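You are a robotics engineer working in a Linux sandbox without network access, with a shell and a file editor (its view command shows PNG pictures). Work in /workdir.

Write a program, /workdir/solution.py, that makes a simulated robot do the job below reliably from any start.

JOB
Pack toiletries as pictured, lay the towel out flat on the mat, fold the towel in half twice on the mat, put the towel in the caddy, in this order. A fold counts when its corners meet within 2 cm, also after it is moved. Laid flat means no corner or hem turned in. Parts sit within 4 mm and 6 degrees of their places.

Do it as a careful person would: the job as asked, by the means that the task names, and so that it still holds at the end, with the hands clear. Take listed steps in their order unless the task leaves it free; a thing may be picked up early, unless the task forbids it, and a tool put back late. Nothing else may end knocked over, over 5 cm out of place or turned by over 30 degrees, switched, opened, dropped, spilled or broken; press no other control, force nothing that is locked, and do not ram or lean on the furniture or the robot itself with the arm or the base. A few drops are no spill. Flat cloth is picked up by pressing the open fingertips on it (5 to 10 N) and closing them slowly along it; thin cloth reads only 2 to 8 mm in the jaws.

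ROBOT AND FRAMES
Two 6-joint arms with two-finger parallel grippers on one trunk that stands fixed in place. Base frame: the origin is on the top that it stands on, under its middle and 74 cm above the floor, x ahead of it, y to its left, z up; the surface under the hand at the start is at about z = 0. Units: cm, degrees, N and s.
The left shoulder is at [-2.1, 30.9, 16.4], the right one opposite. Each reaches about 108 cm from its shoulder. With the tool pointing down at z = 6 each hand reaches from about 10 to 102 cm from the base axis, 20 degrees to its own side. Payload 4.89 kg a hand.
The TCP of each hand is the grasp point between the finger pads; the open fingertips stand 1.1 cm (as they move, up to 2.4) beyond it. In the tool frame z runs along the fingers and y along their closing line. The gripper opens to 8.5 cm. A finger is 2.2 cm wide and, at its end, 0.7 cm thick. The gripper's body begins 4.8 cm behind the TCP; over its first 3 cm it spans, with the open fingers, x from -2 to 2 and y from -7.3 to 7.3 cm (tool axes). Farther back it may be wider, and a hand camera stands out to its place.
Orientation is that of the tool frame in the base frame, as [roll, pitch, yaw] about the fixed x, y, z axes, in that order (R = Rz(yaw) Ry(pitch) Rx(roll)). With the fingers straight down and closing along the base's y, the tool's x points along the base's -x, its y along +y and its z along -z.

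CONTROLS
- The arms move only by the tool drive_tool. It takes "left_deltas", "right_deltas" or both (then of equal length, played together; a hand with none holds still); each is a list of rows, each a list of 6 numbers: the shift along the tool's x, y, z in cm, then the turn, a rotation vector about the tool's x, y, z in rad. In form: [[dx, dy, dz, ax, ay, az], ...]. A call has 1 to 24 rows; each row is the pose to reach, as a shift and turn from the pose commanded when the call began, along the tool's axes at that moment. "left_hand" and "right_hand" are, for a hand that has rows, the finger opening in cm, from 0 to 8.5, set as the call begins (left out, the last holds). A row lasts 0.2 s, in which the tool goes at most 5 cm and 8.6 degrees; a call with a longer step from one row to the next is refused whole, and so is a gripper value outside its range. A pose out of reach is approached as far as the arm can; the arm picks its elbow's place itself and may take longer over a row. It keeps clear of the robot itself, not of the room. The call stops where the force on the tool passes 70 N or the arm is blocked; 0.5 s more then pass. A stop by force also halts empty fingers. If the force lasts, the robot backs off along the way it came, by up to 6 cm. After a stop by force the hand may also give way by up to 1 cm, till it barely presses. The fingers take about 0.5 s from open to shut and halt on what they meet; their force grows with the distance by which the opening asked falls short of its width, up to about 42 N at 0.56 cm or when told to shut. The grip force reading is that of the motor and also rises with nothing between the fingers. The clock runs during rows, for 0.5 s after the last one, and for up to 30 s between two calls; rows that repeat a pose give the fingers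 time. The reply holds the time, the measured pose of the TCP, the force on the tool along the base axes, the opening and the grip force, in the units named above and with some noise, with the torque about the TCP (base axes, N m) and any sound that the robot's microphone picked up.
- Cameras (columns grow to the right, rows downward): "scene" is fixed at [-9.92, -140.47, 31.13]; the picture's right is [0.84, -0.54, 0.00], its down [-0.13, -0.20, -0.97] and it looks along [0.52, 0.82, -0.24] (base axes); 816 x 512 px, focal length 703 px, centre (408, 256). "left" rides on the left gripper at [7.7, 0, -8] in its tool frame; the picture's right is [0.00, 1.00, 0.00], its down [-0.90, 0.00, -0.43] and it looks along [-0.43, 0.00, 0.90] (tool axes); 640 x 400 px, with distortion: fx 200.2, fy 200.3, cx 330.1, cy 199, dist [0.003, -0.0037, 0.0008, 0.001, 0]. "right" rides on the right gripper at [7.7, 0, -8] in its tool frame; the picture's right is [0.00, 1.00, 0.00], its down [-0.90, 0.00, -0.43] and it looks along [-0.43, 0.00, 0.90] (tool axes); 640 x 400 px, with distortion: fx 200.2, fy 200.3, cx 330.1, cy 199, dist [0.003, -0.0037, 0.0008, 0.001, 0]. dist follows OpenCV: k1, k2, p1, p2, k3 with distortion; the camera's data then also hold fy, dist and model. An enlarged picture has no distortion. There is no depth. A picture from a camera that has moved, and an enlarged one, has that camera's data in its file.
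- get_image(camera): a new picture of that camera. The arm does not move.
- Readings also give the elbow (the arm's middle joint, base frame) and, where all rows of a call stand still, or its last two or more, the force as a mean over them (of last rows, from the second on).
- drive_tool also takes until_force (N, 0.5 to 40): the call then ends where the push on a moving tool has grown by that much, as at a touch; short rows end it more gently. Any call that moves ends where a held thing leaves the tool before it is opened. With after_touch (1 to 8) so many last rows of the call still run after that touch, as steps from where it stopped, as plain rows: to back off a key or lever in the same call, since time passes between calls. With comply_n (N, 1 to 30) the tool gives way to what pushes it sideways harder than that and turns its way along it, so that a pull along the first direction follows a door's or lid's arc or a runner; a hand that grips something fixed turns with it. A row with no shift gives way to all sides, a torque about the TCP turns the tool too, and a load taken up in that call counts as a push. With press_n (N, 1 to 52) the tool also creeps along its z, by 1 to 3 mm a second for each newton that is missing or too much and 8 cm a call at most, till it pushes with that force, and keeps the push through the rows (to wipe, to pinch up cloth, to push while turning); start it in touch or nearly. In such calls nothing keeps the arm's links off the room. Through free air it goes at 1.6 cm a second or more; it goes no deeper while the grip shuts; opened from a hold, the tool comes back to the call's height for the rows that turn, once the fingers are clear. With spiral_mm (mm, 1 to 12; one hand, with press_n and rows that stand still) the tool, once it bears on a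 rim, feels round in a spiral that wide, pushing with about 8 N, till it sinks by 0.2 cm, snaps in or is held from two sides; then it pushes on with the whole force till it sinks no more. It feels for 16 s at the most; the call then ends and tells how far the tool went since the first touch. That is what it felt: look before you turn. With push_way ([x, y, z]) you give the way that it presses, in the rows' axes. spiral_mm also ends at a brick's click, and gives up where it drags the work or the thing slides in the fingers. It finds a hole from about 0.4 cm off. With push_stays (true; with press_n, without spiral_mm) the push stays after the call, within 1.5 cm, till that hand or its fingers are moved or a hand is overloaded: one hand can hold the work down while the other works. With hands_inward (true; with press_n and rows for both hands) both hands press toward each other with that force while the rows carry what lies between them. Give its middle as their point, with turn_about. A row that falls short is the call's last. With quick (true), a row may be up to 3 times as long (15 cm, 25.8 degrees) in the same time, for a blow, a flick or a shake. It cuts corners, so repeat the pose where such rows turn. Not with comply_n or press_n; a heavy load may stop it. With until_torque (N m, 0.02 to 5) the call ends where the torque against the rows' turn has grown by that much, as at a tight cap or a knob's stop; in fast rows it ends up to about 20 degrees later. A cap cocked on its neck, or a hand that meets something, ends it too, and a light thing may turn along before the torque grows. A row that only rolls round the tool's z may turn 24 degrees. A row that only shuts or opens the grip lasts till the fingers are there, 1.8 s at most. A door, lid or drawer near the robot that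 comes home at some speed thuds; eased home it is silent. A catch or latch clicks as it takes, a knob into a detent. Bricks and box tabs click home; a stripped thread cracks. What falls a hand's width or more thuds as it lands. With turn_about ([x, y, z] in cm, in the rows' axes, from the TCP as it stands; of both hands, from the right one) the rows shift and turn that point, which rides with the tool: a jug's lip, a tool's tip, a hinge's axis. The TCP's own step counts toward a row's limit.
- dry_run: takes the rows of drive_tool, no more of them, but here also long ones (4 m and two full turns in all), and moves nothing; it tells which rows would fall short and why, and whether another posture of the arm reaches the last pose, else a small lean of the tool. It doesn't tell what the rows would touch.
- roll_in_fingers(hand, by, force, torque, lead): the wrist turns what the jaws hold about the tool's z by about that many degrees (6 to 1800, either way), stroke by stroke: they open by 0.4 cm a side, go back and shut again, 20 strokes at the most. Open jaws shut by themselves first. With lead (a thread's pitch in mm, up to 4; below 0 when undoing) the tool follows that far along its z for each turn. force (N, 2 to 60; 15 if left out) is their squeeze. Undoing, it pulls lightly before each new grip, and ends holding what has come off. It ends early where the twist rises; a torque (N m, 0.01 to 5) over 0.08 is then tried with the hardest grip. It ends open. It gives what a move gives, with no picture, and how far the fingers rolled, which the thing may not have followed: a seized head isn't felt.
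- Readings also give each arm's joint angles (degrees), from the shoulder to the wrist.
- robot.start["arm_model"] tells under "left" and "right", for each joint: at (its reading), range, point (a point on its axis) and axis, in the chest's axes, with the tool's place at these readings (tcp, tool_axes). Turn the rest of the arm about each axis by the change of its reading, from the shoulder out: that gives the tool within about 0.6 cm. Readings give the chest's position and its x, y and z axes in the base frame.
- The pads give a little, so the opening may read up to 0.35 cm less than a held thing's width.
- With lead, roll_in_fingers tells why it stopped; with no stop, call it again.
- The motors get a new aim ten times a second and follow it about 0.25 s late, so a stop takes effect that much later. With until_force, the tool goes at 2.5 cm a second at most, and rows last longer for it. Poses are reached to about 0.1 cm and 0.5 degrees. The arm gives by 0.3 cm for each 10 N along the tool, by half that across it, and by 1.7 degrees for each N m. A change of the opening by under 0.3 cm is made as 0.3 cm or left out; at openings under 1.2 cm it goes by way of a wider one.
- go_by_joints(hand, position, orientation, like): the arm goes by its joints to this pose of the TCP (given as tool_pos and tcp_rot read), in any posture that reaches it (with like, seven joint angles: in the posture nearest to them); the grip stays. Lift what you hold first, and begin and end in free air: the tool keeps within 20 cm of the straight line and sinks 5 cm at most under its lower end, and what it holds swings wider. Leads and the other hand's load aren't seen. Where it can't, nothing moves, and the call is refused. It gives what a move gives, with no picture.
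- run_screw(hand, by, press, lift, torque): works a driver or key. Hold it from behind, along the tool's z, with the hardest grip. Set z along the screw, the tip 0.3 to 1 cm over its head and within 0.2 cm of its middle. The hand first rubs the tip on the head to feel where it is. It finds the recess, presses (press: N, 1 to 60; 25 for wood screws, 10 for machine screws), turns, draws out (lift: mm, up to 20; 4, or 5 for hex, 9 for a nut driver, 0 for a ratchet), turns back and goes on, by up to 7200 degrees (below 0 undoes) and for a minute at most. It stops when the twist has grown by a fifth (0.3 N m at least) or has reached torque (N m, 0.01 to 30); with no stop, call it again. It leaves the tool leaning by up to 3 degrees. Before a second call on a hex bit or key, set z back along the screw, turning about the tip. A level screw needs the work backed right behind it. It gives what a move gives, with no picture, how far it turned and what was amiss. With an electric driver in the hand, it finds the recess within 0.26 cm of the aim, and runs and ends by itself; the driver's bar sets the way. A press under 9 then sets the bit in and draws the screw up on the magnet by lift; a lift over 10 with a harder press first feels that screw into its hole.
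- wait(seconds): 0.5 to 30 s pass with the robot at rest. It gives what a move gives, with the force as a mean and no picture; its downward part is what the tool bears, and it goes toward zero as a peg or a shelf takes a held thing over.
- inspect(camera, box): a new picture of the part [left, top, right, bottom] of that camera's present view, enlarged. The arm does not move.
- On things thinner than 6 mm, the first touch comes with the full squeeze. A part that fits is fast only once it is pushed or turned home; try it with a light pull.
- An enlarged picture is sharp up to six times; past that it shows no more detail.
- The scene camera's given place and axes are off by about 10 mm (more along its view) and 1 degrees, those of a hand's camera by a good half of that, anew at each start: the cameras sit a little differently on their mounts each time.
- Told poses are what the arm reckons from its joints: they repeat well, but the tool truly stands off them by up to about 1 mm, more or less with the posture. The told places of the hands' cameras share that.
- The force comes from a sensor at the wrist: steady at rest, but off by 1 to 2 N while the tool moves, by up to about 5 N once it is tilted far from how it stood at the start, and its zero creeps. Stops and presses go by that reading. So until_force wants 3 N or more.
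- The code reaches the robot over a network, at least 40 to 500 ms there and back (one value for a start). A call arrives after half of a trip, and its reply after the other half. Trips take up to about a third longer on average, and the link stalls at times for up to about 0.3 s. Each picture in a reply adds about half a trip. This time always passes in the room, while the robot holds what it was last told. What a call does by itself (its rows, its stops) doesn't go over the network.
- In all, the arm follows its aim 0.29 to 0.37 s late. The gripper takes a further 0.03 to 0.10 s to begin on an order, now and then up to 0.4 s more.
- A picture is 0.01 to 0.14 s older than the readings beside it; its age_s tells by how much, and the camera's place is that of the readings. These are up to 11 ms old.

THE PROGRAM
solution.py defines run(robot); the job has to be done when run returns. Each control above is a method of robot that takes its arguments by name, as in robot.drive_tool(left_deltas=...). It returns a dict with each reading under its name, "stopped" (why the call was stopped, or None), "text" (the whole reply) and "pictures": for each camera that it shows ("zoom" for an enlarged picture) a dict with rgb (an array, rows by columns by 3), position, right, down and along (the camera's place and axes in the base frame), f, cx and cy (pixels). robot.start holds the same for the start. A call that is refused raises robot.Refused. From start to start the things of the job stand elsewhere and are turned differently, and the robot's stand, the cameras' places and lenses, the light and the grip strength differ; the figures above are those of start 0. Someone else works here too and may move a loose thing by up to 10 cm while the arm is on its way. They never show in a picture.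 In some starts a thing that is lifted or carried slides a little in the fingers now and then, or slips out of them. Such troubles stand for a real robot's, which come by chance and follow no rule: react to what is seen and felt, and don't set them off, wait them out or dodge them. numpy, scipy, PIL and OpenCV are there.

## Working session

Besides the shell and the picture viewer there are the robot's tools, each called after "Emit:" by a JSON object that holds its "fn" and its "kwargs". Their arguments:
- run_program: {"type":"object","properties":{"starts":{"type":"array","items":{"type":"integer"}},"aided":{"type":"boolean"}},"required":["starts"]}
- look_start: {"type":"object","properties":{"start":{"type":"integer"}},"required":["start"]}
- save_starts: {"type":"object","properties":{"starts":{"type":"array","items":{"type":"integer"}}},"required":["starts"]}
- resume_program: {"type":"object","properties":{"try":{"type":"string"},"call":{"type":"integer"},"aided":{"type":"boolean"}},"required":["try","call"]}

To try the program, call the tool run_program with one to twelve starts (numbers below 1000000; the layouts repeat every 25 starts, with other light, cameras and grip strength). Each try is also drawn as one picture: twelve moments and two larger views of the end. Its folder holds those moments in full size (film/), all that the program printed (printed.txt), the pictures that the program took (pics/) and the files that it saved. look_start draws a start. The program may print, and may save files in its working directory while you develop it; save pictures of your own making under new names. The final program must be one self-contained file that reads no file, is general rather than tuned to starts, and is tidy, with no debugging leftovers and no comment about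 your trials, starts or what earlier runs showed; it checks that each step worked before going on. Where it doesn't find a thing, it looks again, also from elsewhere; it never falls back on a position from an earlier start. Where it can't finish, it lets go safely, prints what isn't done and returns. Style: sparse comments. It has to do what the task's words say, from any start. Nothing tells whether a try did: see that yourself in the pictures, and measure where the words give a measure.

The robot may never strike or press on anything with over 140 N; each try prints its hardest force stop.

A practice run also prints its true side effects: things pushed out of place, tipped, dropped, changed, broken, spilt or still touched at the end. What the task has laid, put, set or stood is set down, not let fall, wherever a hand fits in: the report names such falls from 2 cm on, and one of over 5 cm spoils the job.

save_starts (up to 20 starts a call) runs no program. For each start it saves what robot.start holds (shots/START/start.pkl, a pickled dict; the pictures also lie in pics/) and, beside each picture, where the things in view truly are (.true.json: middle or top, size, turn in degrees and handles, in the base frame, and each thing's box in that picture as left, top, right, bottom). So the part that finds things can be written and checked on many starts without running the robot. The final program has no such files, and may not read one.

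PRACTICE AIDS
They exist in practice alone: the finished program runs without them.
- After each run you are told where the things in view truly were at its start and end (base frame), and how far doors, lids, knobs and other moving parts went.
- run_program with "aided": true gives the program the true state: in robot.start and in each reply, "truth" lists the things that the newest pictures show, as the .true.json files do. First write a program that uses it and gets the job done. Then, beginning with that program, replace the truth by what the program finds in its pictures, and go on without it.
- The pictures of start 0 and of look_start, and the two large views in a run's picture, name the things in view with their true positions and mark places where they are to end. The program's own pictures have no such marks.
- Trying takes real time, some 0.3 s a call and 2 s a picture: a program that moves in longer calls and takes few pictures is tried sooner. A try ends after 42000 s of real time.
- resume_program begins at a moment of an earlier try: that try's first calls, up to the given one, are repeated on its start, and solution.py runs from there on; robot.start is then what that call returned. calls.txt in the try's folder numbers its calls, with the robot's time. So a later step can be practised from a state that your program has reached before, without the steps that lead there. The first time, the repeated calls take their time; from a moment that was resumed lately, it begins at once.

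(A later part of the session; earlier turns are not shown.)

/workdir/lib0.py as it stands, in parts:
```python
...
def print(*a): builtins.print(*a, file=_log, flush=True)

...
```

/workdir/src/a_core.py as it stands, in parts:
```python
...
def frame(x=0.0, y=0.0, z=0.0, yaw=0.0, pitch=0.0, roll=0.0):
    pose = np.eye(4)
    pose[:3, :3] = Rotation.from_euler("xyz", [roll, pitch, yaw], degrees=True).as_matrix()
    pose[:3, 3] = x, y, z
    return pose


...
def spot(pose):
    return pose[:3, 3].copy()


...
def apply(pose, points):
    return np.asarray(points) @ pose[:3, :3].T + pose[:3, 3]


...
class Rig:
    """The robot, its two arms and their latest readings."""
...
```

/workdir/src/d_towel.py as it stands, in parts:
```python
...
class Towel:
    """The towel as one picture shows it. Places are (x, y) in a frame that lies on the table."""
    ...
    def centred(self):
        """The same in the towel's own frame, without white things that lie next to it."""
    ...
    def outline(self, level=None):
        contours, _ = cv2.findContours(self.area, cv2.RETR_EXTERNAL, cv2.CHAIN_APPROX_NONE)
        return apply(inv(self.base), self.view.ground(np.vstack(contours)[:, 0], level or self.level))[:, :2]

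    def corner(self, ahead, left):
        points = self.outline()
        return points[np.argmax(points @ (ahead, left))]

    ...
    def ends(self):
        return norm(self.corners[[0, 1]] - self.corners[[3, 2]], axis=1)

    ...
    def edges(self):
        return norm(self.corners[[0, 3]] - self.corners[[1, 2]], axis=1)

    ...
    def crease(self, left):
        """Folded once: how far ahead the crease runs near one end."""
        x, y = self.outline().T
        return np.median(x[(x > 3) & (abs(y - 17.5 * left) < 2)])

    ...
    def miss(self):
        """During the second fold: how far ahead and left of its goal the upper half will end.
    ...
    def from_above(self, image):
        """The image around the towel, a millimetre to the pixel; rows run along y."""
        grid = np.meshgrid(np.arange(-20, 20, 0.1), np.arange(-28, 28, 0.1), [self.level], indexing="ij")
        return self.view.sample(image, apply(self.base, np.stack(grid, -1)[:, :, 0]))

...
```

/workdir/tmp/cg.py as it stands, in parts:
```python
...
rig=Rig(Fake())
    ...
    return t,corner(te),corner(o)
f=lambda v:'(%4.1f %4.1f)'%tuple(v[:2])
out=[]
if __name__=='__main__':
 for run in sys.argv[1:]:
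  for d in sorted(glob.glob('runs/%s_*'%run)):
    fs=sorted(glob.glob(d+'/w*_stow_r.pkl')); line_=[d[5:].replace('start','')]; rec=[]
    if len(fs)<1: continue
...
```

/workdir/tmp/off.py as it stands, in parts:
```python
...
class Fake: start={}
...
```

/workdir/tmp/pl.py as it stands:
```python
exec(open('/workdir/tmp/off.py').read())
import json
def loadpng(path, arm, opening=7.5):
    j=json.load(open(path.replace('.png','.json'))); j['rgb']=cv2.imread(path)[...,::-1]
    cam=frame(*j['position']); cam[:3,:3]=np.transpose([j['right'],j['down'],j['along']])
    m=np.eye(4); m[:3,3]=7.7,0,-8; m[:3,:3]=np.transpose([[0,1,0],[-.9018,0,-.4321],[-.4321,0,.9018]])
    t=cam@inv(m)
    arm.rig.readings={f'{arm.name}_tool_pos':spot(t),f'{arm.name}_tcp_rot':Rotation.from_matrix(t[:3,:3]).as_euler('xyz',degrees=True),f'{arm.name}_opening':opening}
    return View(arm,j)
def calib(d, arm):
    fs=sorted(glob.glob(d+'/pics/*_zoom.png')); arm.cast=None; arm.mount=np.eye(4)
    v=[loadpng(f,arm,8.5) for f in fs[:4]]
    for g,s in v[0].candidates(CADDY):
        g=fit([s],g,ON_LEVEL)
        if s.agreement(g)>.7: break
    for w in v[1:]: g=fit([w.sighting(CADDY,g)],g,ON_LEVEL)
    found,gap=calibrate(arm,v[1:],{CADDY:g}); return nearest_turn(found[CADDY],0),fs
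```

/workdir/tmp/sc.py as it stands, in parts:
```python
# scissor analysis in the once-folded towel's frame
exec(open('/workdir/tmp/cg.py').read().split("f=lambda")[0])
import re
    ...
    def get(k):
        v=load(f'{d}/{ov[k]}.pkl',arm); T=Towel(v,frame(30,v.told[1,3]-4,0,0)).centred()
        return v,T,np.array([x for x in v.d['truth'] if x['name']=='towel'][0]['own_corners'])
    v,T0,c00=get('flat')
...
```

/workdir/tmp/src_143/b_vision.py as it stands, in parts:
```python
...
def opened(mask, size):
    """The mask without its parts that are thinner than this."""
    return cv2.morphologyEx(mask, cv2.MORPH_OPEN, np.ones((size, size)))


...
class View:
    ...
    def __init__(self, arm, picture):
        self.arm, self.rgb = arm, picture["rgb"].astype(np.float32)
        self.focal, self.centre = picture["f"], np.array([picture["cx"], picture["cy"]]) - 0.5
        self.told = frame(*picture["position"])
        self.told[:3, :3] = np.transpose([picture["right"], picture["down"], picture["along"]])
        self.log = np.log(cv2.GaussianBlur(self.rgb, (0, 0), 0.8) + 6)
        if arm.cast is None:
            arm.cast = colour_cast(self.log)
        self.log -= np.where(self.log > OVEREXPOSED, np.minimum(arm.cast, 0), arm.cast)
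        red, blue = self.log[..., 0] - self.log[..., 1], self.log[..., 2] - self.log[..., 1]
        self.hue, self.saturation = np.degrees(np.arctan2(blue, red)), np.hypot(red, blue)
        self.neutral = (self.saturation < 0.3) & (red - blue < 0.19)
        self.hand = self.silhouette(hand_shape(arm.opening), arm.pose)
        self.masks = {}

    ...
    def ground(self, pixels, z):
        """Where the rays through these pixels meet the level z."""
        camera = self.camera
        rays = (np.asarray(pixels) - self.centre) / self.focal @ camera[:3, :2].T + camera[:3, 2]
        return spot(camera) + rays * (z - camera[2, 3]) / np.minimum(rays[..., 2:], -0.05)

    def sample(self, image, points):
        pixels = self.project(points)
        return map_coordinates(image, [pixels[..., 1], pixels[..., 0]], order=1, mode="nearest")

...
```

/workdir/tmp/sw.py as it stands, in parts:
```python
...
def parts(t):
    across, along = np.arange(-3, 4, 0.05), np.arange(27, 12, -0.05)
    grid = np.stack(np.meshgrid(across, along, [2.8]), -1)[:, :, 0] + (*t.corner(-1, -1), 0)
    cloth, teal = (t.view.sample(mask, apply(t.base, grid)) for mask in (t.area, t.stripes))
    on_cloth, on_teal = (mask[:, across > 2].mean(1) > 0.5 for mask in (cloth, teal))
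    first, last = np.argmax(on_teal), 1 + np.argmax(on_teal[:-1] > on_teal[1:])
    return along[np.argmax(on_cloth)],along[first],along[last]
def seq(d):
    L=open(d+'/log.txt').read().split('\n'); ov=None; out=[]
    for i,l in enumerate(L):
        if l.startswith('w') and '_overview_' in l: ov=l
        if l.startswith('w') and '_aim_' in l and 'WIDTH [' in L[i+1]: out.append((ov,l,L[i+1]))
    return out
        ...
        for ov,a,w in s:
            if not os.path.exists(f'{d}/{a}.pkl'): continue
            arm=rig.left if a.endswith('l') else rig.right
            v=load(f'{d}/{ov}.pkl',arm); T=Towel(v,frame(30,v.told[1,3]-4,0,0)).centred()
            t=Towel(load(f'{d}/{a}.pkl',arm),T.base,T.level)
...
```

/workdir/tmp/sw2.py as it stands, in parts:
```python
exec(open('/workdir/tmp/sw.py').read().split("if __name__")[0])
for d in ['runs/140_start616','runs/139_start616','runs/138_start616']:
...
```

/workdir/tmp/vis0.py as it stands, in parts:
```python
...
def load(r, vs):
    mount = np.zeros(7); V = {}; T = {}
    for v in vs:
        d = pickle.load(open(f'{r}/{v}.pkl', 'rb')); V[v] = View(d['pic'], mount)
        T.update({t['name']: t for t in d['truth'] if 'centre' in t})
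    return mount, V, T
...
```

```bash
cd /workdir && cat > tmp/cg2.py <<'EOF'
# cg2.py RUN..: (final builds) crease-side gap on the mat and in the bay
exec(open('/workdir/tmp/cg.py').read().split("f=lambda")[0])
from multiprocessing import Pool
f=lambda v:'(%4.1f %4.1f)'%tuple(v[:2])
def edge(v,t,z0):
    """white and teal ends' y near the crease side and near the hem side, from brightness profiles"""
    te=apply(inv(t.base),v.ground(np.argwhere(opened(t.stripes,3))[:,::-1],z0+1))[:,:2]; tc=te[np.argmax(te@(1,-1))]
    ys=np.arange(.5,-3.5,-.02); xs=np.arange(-1.6,-.9,.1)
    g=np.stack(np.meshgrid(xs,ys,[z0]),-1)[:,:,0]+(*tc,0)
    red=v.sample(v.rgb[...,0],apply(t.base,g)).mean(1); k=np.argmax(red); 
    w=ys[k+np.argmax(red[k:]<(red[k]+red[k:].min())/2)]
    return -w
def one(d):
    _,fs=calib(d,rig.right); out=[d[5:].replace('start','')]
    st=[]
    for p in fs[-9:-2]:
        j=json.load(open(p.replace('.png','.json')))
        if 24<j['position'][2]<29: st.append(p)
    for p,yaw,z in ((st[0],0,1.2),(st[-1],-90,1.4)):
        v=loadpng(p,rig.right); t=Towel(v,frame(30,v.told[1,3],0,yaw)).centred()
        out.append(edge(v,t,z))
    return out
if __name__=='__main__':
  for run in sys.argv[1:]:
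    R=Pool(6).map(one,sorted(glob.glob('runs/%s_*'%run)))
    print(*['%s %.2f>%.2f;'%(r[0][4:],r[1],r[2]) for r in R]); a=np.array([r[1:] for r in R]); print(run,a.mean(0),a.std(0))
EOF
python3 tmp/cg2.py 148 154 156
```

```text
714 1.90>1.88; 715 1.58>1.72; 716 1.82>1.66; 717 1.40>3.48; 718 0.94>1.00; 720 2.22>2.04; 721 1.88>3.48; 722 1.36>1.08; 725 1.62>1.42; 726 2.26>2.34; 727 2.36>2.20; 728 1.60>1.44;
148 [1.75 1.98] [0.4  0.78]
700 1.90>1.74; 701 1.72>3.48; 702 2.12>3.44; 703 1.90>1.58; 704 1.52>1.24; 706 1.82>1.34; 707 1.88>1.68; 710 1.68>1.30; 713 2.04>1.90; 719 1.48>1.38; 723 1.58>1.40; 724 1.92>1.98;
154 [1.8  1.87] [0.19 0.75]
800 1.30>3.48; 801 2.16>2.06; 802 1.46>3.08; 803 1.74>1.64; 804 2.20>2.14; 805 1.96>1.60; 806 2.30>2.12; 807 1.70>1.34; 808 1.82>1.86; 809 1.42>1.74; 810 1.60>1.84; 811 1.50>1.60;
156 [1.76 2.04] [0.32 0.6 ]
```

```bash
cd /workdir && cat > tmp/bow.py <<'EOF'
# shape of the stripes and ends of the flat towel: y against x
exec(open('/workdir/tmp/pl.py').read())
import re
from multiprocessing import Pool
rig=Rig(Fake())
xs=np.array([-12.5,-9.5,-6.3,-3.2,0,3.2,6.3,9.5,12.5])
def shape(T,xs):
    s=T.from_above(T.view.log[...,1]-T.view.log[...,0]); y=np.arange(-28,28,.1); out=[]
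    for w in (np.exp(-((y-c)/4)**2) for c in (-13,0,13)):
        ph=np.unwrap([np.angle(((r:=s[int((x+20)*10)-4:int((x+20)*10)+5].mean(0))-np.average(r,weights=w))@(w*np.exp(2j*np.pi*y/5.5))) for x in xs])*5.5/2/np.pi
        out.append(ph-ph[0])
    return np.array(out)
def one(d):
    L=open(d+'/log.txt').read().split('\n'); ov=[l for i,l in enumerate(L) if l.startswith('w') and '_overview_' in l and 'STAGE flat' in L[i+3]]
    res=[]
    for l in (ov[0],ov[-1]):
        arm=rig.left if l.endswith('l') else rig.right
        v=load(f'{d}/{l}.pkl',arm); T=Towel(v,frame(30,v.told[1,3]-4,0,0)).centred(); res.append(shape(T,xs))
    return res
if __name__=='__main__':
  for run in sys.argv[1:]:
    R=np.array(Pool(6).map(one,sorted(glob.glob('runs/%s_*'%run))))
    print(run,'start\n',np.median(R[:,0],0),'\nlaid\n',np.median(R[:,1],0),'\nsd',R[:,1].std(0).mean(0))
EOF
python3 tmp/bow.py 141 154
```

```text
141 start
 [[ 0.   -0.   -0.27 -0.7  -1.08 -1.19 -1.06 -0.89 -0.95]
 [ 0.   -0.14 -0.19 -0.38 -0.76 -1.13 -1.24 -1.06 -0.84]
 [ 0.   -0.43 -0.64 -0.71 -0.9  -1.26 -1.59 -1.59 -1.28]] 
laid
 [[ 0.    0.01 -0.28 -0.72 -1.11 -1.25 -1.12 -0.91 -1.02]
 [ 0.   -0.16 -0.27 -0.46 -0.79 -1.17 -1.27 -1.08 -0.84]
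 [ 0.   -0.35 -0.56 -0.63 -0.75 -1.11 -1.3  -1.17 -0.75]] 
sd [0.   0.06 0.1  0.13 0.26 0.47 0.63 0.71 0.76]
154 start
 [[ 0.    0.02 -0.23 -0.65 -1.03 -1.13 -0.99 -0.8  -0.84]
 [ 0.   -0.13 -0.18 -0.35 -0.71 -1.08 -1.19 -1.02 -0.78]
 [ 0.   -0.41 -0.61 -0.69 -0.84 -1.18 -1.47 -1.49 -1.22]] 
laid
 [[ 0.    0.05 -0.18 -0.6  -0.99 -1.08 -0.93 -0.69 -0.76]
 [ 0.   -0.09 -0.11 -0.26 -0.63 -0.95 -1.1  -0.87 -0.53]
 [ 0.   -0.37 -0.55 -0.61 -0.84 -1.21 -1.46 -1.5  -1.19]] 
sd [0.   0.02 0.04 0.06 0.08 0.11 0.14 0.2  0.28]
```

```bash
cd /workdir && cat > tmp/rg.py <<'EOF'
exec(open('/workdir/tmp/sw.py').read().split("if __name__")[0])
exec(open('/workdir/tmp/cg2.py').read().split("def one")[0])
import re
def cor(p,s):
    p=p*(1,-s); c=p[np.argmax(p@(1,-1))]
    near=p[(p[:,0]>c[0]-1.0)&(p[:,0]<c[0]-.2)&(p[:,1]<c[1]+1.5)]; side=p[(p[:,1]<c[1]+.9)&(p[:,0]>c[0]-1)]
    return np.array([side[:,0].max(),near[:,1].min() if len(near) else c[1]])*(1,-s)
def one(d):
    s=seq(d); st=sorted(glob.glob(d+'/w*_stow_r.pkl'))
    if not s or not st: return
    ov,a,w=s[-1]; arm=rig.left if a.endswith('l') else rig.right
    v=load(f'{d}/{ov}.pkl',arm); T=Towel(v,frame(30,v.told[1,3]-4,0,0)).centred()
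    tw=lambda v:np.array([x for x in v.d['truth'] if x['name']=='towel'][0]['own_corners'])
    c1=apply(inv(T.base),tw(v))[:,:2]; o=T.outline(1.0)
    im=T.from_above(T.stripes); top=[]
    for x in (-5,5):
        r=im[int((x+20)*10)-5:int((x+20)*10)+6].mean(0)>.5; k=280+205
        while r[k]: k-=1
        top.append(k/10-28)
    t=Towel(load(f'{d}/{a}.pkl',arm),T.base,T.level); cr,fi,la=parts(t); hand=apply(inv(T.base),spot(arm.pose))[:2]-t.corner(-1,-1)
    F=dict(miss=t.miss()[1],missx=t.miss()[0],crease=cr,first=fi,last=la,hx=hand[0],hy=hand[1],op=arm.opening,side=arm.side,
      slantR=T.corner(-1,-1)[1]-T.corner(1,-1)[1],slantL=T.corner(-.4,1)[1]-T.corner(1,1)[1],stag=T.corner(-.4,1)[1]-top[0],topsl=top[1]-top[0],e0=T.edges[0],e1=T.edges[1],
      hslant=t.corner(-1,-1)[1]-t.corner(1,-1)[1],Tstag=(c1[0]-c1[3])[1],TstagR=(c1[1]-c1[2])[1],TxL=(c1[3]-c1[0])[0],TxR=(c1[2]-c1[1])[0],wL=T.ends[0],wR=T.ends[1],
      rot=T.crease(1)-T.crease(-1))
    v=load(st[0],rig.right); t=Towel(v,frame(30,v.told[1,3],0,0)).centred(); c=apply(inv(t.base),tw(v))[:,:2]; c=c-c[1]
    return d,F,dict(gap=edge(v,t,1.2),c0=c[0,1],c3=c[3,1],c0x=c[0,0],c3x=c[3,0],c2x=c[2,0])
if __name__=='__main__':
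    R=[r for r in Pool(6).map(one,sum([sorted(glob.glob('runs/%s_*'%r)) for r in sys.argv[1:]],[])) if r]
    pickle.dump(R,open('tmp/rg.pkl','wb')); print(len(R))
EOF
python3 tmp/rg.py 141 144 145 146 147 148 152 154
cat > tmp/rg2.py <<'EOF'
import pickle,numpy as np,itertools,sys
np.set_printoptions(precision=2,suppress=True,linewidth=200)
R=[r for r in pickle.load(open('tmp/rg.pkl','rb')) if '152_start710' not in r[0]]
F={k:np.array([r[1][k] for r in R]) for k in R[0][1]}; Y={k:np.array([r[2][k] for r in R]) for k in R[0][2]}
Y['m']=(Y['gap']+Y['c3'])/2; Y['h']=(Y['gap']-Y['c3'])/2; Y['mx']=(Y['c0x']+Y['c3x']-Y['c2x'])/2
def loo(ks,y):
    X=np.c_[np.ones(len(y)),*[F[k]-F[k].mean() for k in ks]]; b=np.linalg.lstsq(X,y,rcond=None)[0]; H=np.diag(X@np.linalg.pinv(X))
    return np.sqrt(np.mean(((y-X@b)/(1-H))**2)),ks,b
if __name__=='__main__':
 for t in ('m','gap','c3','mx'):
    y=Y[t]; print(t,y.mean().round(2),y.std().round(2),'minus miss',(y-F['miss' if t!='mx' else 'missx']).std().round(2))
    for n in (1,2,3,4):
        for r in sorted((loo(ks,y) for ks in itertools.combinations([k for k in F if k[0]!='T'],n)),key=lambda r:r[0])[:2]: print('  %.3f'%r[0],r[1],r[2])
EOF
python3 tmp/rg2.py
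```

```text
58
m 0.4 0.27 minus miss 0.24
  0.230 ('miss',) [0.4 0.6]
  0.250 ('side',) [ 0.4  -0.12]
  0.182 ('miss', 'e0') [ 0.4   0.75 -0.3 ]
  0.186 ('miss', 'hslant') [0.4  0.85 0.42]
  0.162 ('last', 'side', 'hslant') [ 0.4   0.82 -0.16  0.34]
  0.164 ('miss', 'side', 'hslant') [ 0.4   0.8  -0.09  0.34]
  0.156 ('last', 'hy', 'side', 'hslant') [ 0.4   0.94  0.06 -0.17  0.33]
  0.158 ('miss', 'hy', 'side', 'hslant') [ 0.4   0.93  0.07 -0.1   0.32]
gap 1.8 0.34 minus miss 0.2
  0.202 ('miss',) [1.8  1.06]
  0.246 ('last',) [1.8  0.89]
  0.188 ('miss', 'side') [ 1.8   1.06 -0.08]
  0.191 ('last', 'side') [ 1.8   1.08 -0.17]
  0.184 ('miss', 'missx', 'side') [ 1.8   1.15  0.23 -0.07]
  0.187 ('miss', 'hx', 'side') [ 1.8   1.07 -0.29 -0.08]
  0.183 ('miss', 'missx', 'side', 'slantL') [ 1.8   1.17  0.26 -0.07  0.16]
  0.183 ('miss', 'missx', 'hx', 'side') [ 1.8   1.17  0.23 -0.29 -0.07]
c3 -1.0 0.33 minus miss 0.4
  0.277 ('e0',) [-1.  -0.4]
  0.290 ('hslant',) [-1.    0.48]
  0.267 ('side', 'hslant') [-1.   -0.12  0.39]
  0.269 ('e0', 'hslant') [-1.   -0.29  0.27]
  0.239 ('miss', 'e0', 'hslant') [-1.    0.56 -0.31  0.44]
  0.245 ('miss', 'stag', 'e0') [-1.    0.65 -0.51 -0.31]
  0.229 ('miss', 'stag', 'e0', 'hslant') [-1.    0.71 -0.34 -0.25  0.34]
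  0.231 ('miss', 'hy', 'e0', 'hslant') [-1.    0.76  0.11 -0.3   0.44]
mx 0.2 0.26 minus miss 0.37
  0.227 ('hslant',) [ 0.2  -0.41]
  0.234 ('slantR',) [ 0.2  -0.35]
  0.220 ('missx', 'hslant') [ 0.2   0.58 -0.67]
  0.223 ('hslant', 'rot') [ 0.2  -0.45 -0.4 ]
  0.208 ('missx', 'slantL', 'hslant') [ 0.2   0.66  0.33 -0.7 ]
  0.212 ('missx', 'hslant', 'rot') [ 0.2   0.58 -0.72 -0.4 ]
  0.206 ('missx', 'slantL', 'hslant', 'wR') [ 0.2   0.81  0.31 -0.61 -0.44]
  0.207 ('missx', 'hslant', 'wR', 'rot') [ 0.2   0.76 -0.61 -0.52 -0.41]
```

```bash
cd /workdir && cat > tmp/rg3.py <<'EOF'
exec(open('tmp/rg2.py').read().split("if __name__")[0])
run=np.array([int(r[0][5:8]) for r in R]); cur=run>=147
for k in ('miss','missx','hslant','slantR','e0','stag','Tstag'): print(k,F[k][cur].mean().round(2),F[k][cur].std().round(2),np.percentile(F[k][cur],[0,100]), np.corrcoef(F[k][cur],F['Tstag'][cur])[0,1].round(2))
F={k:v[cur] for k,v in F.items()}; Y={k:v[cur] for k,v in Y.items()}
print(cur.sum(),{k:(v.mean().round(2),v.std().round(2)) for k,v in Y.items()})
for t in ('m','gap','c3'):
  for ks in (['miss'],['miss','hslant'],['miss','slantR'],['miss','e0'],['miss','side'],['miss','hslant','side'],['miss','Tstag'],['miss','Tstag','op']): r=loo(ks,Y[t]); print(t,'%.3f'%r[0],*r[1:])
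EOF
python3 tmp/rg3.py
```

```text
miss -0.11 0.23 [-0.99  0.36] 0.19
missx -0.06 0.2 [-0.46  0.31] -0.11
hslant 0.46 0.32 [-0.14  1.21] -0.39
slantR 0.32 0.31 [-0.38  1.02] -0.37
e0 44.33 0.41 [43.25 45.22] 0.12
stag 2.96 0.22 [2.5  3.41] 0.89
Tstag 1.16 0.2 [0.6  1.58] 1.0
41 {'gap': (np.float64(1.75), np.float64(0.33)), 'c0': (np.float64(0.2), np.float64(0.3)), 'c3': (np.float64(-0.94), np.float64(0.34)), 'c0x': (np.float64(-0.1), np.float64(0.37)), 'c3x': (np.float64(0.14), np.float64(0.37)), 'c2x': (np.float64(-0.3), np.float64(0.21)), 'm': (np.float64(0.4), np.float64(0.29)), 'h': (np.float64(1.35), np.float64(0.16)), 'mx': (np.float64(0.17), np.float64(0.27))}
m 0.229 ['miss'] [0.4  0.84]
m 0.179 ['miss', 'hslant'] [0.4  0.99 0.44]
m 0.185 ['miss', 'slantR'] [0.4  0.94 0.41]
m 0.187 ['miss', 'e0'] [ 0.4   0.79 -0.31]
m 0.212 ['miss', 'side'] [ 0.4   0.69 -0.1 ]
m 0.168 ['miss', 'hslant', 'side'] [ 0.4   0.86  0.39 -0.08]
m 0.219 ['miss', 'Tstag'] [ 0.4   0.9  -0.38]
m 0.219 ['miss', 'Tstag', 'op'] [ 0.4   0.91 -0.38  0.35]
gap 0.224 ['miss'] [1.75 1.08]
gap 0.226 ['miss', 'hslant'] [1.75 1.14 0.19]
gap 0.229 ['miss', 'slantR'] [1.75 1.11 0.14]
gap 0.222 ['miss', 'e0'] [ 1.75  1.06 -0.15]
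gap 0.208 ['miss', 'side'] [ 1.75  0.94 -0.09]
gap 0.212 ['miss', 'hslant', 'side'] [ 1.75  1.    0.13 -0.09]
gap 0.227 ['miss', 'Tstag'] [ 1.75  1.08 -0.03]
gap 0.224 ['miss', 'Tstag', 'op'] [ 1.75  1.1  -0.02  0.43]
c3 0.343 ['miss'] [-0.94  0.59]
c3 0.247 ['miss', 'hslant'] [-0.94  0.84  0.7 ]
c3 0.247 ['miss', 'slantR'] [-0.94  0.77  0.69]
c3 0.269 ['miss', 'e0'] [-0.94  0.53 -0.48]
c3 0.334 ['miss', 'side'] [-0.94  0.43 -0.11]
c3 0.247 ['miss', 'hslant', 'side'] [-0.94  0.73  0.66 -0.06]
c3 0.309 ['miss', 'Tstag'] [-0.94  0.72 -0.74]
c3 0.314 ['miss', 'Tstag', 'op'] [-0.94  0.73 -0.73  0.28]
```

```bash
cd /workdir && wc -l src/*.py solution.py && grep -n "def miss" -A45 src/d_towel.py
```

```text
   251 src/a_core.py
   242 src/b_vision.py
   433 src/c_pack.py
   516 src/d_towel.py
    27 src/e_run.py
    63 src/z_dev.py
  1435 solution.py
  2967 total
86:    def miss(self):
87-        """During the second fold: how far ahead and left of its goal the upper half will end.
88-        Its first stripe tells, with the crease and the near hem."""
89-        across, along = np.arange(-3, 4, 0.05), np.arange(27, 12, -0.05)
90-        grid = np.stack(np.meshgrid(across, along, [2.8]), -1)[:, :, 0] + (*self.corner(-1, -1), 0)
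91-        cloth, teal = (self.view.sample(mask, apply(self.base, grid)) for mask in (self.area, self.stripes))
92-        on_cloth, on_teal = (mask[:, across > 2].mean(1) > 0.5 for mask in (cloth, teal))
93-        first = np.argmax(on_teal)
94-        last = first + np.argmin([*on_teal[first:first + 50], False])
95-        crease, hem = along[np.argmax(on_cloth)], across[np.argmax(cloth[-1])]
96-        stripe_end = across[-1 - np.argmin(teal[(3 * first + last) // 4, ::-1])]
97-        return np.array([0.58 * stripe_end + 0.72 * hem + 0.25, 1.32 * (along[last] - 17.8) - 0.65 * (crease - 21.8)])
98-
99-    def from_above(self, image):
100-        """The image around the towel, a millimetre to the pixel; rows run along y."""
101-        grid = np.meshgrid(np.arange(-20, 20, 0.1), np.arange(-28, 28, 0.1), [self.level], indexing="ij")
102-        return self.view.sample(image, apply(self.base, np.stack(grid, -1)[:, :, 0]))
103-
104-    def bare_end(self):
105-        """Folded twice: how much of the lower half's white end shows beyond the upper half's teal one."""
106-        white, teal = (self.from_above(mask)[160:240].argmax(1) for mask in (self.area, self.stripes))
107-        return np.percentile(teal - white, 90) / 10
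108-
109-    def open_end(self):
110-        """Folded twice: the width of the open end, which grows as the halves lie askew."""
111-        x, y = self.outline().T
112-        return np.ptp(x[y < y.min() + 4])
113-
114-    def tuck(self):
115-        """How far left a hem or corner is turned in, if any is: there the stripes' edges don't run straight."""
116-        inner = cv2.erode(self.from_above(self.area), np.ones((31 + 10 * self.folds, 31))) > 0
117-        stripes = self.from_above(self.view.log[..., 1] - self.view.log[..., 0])
118-        across, along = np.abs(np.gradient(cv2.GaussianBlur(stripes, (0, 0), 1.5)))
119-        edges = inner & (np.hypot(across, along) > 0.04)
120-        note("jog", 100 * (edges & (across > 0.7 * along)).sum() / (1 + edges.sum()))
121-        _, jogs = np.nonzero(edges & (across > 0.7 * along))
122-        return np.median(jogs) / 10 - 28 if len(jogs) > 0.02 * edges.sum() else None
123-
124-
125-def arc(start, end, height):
126-    """Points along a half ellipse."""
127-    angles = np.linspace(0, np.pi, 21)[1:, None]
128-    return start + np.subtract(end, start) * (1 - np.cos(angles)) / 2 + np.sin(angles) * (0, 0, height)
129-
130-
131-def lower_tip(base, x, z, lean, opening=1.5):
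```

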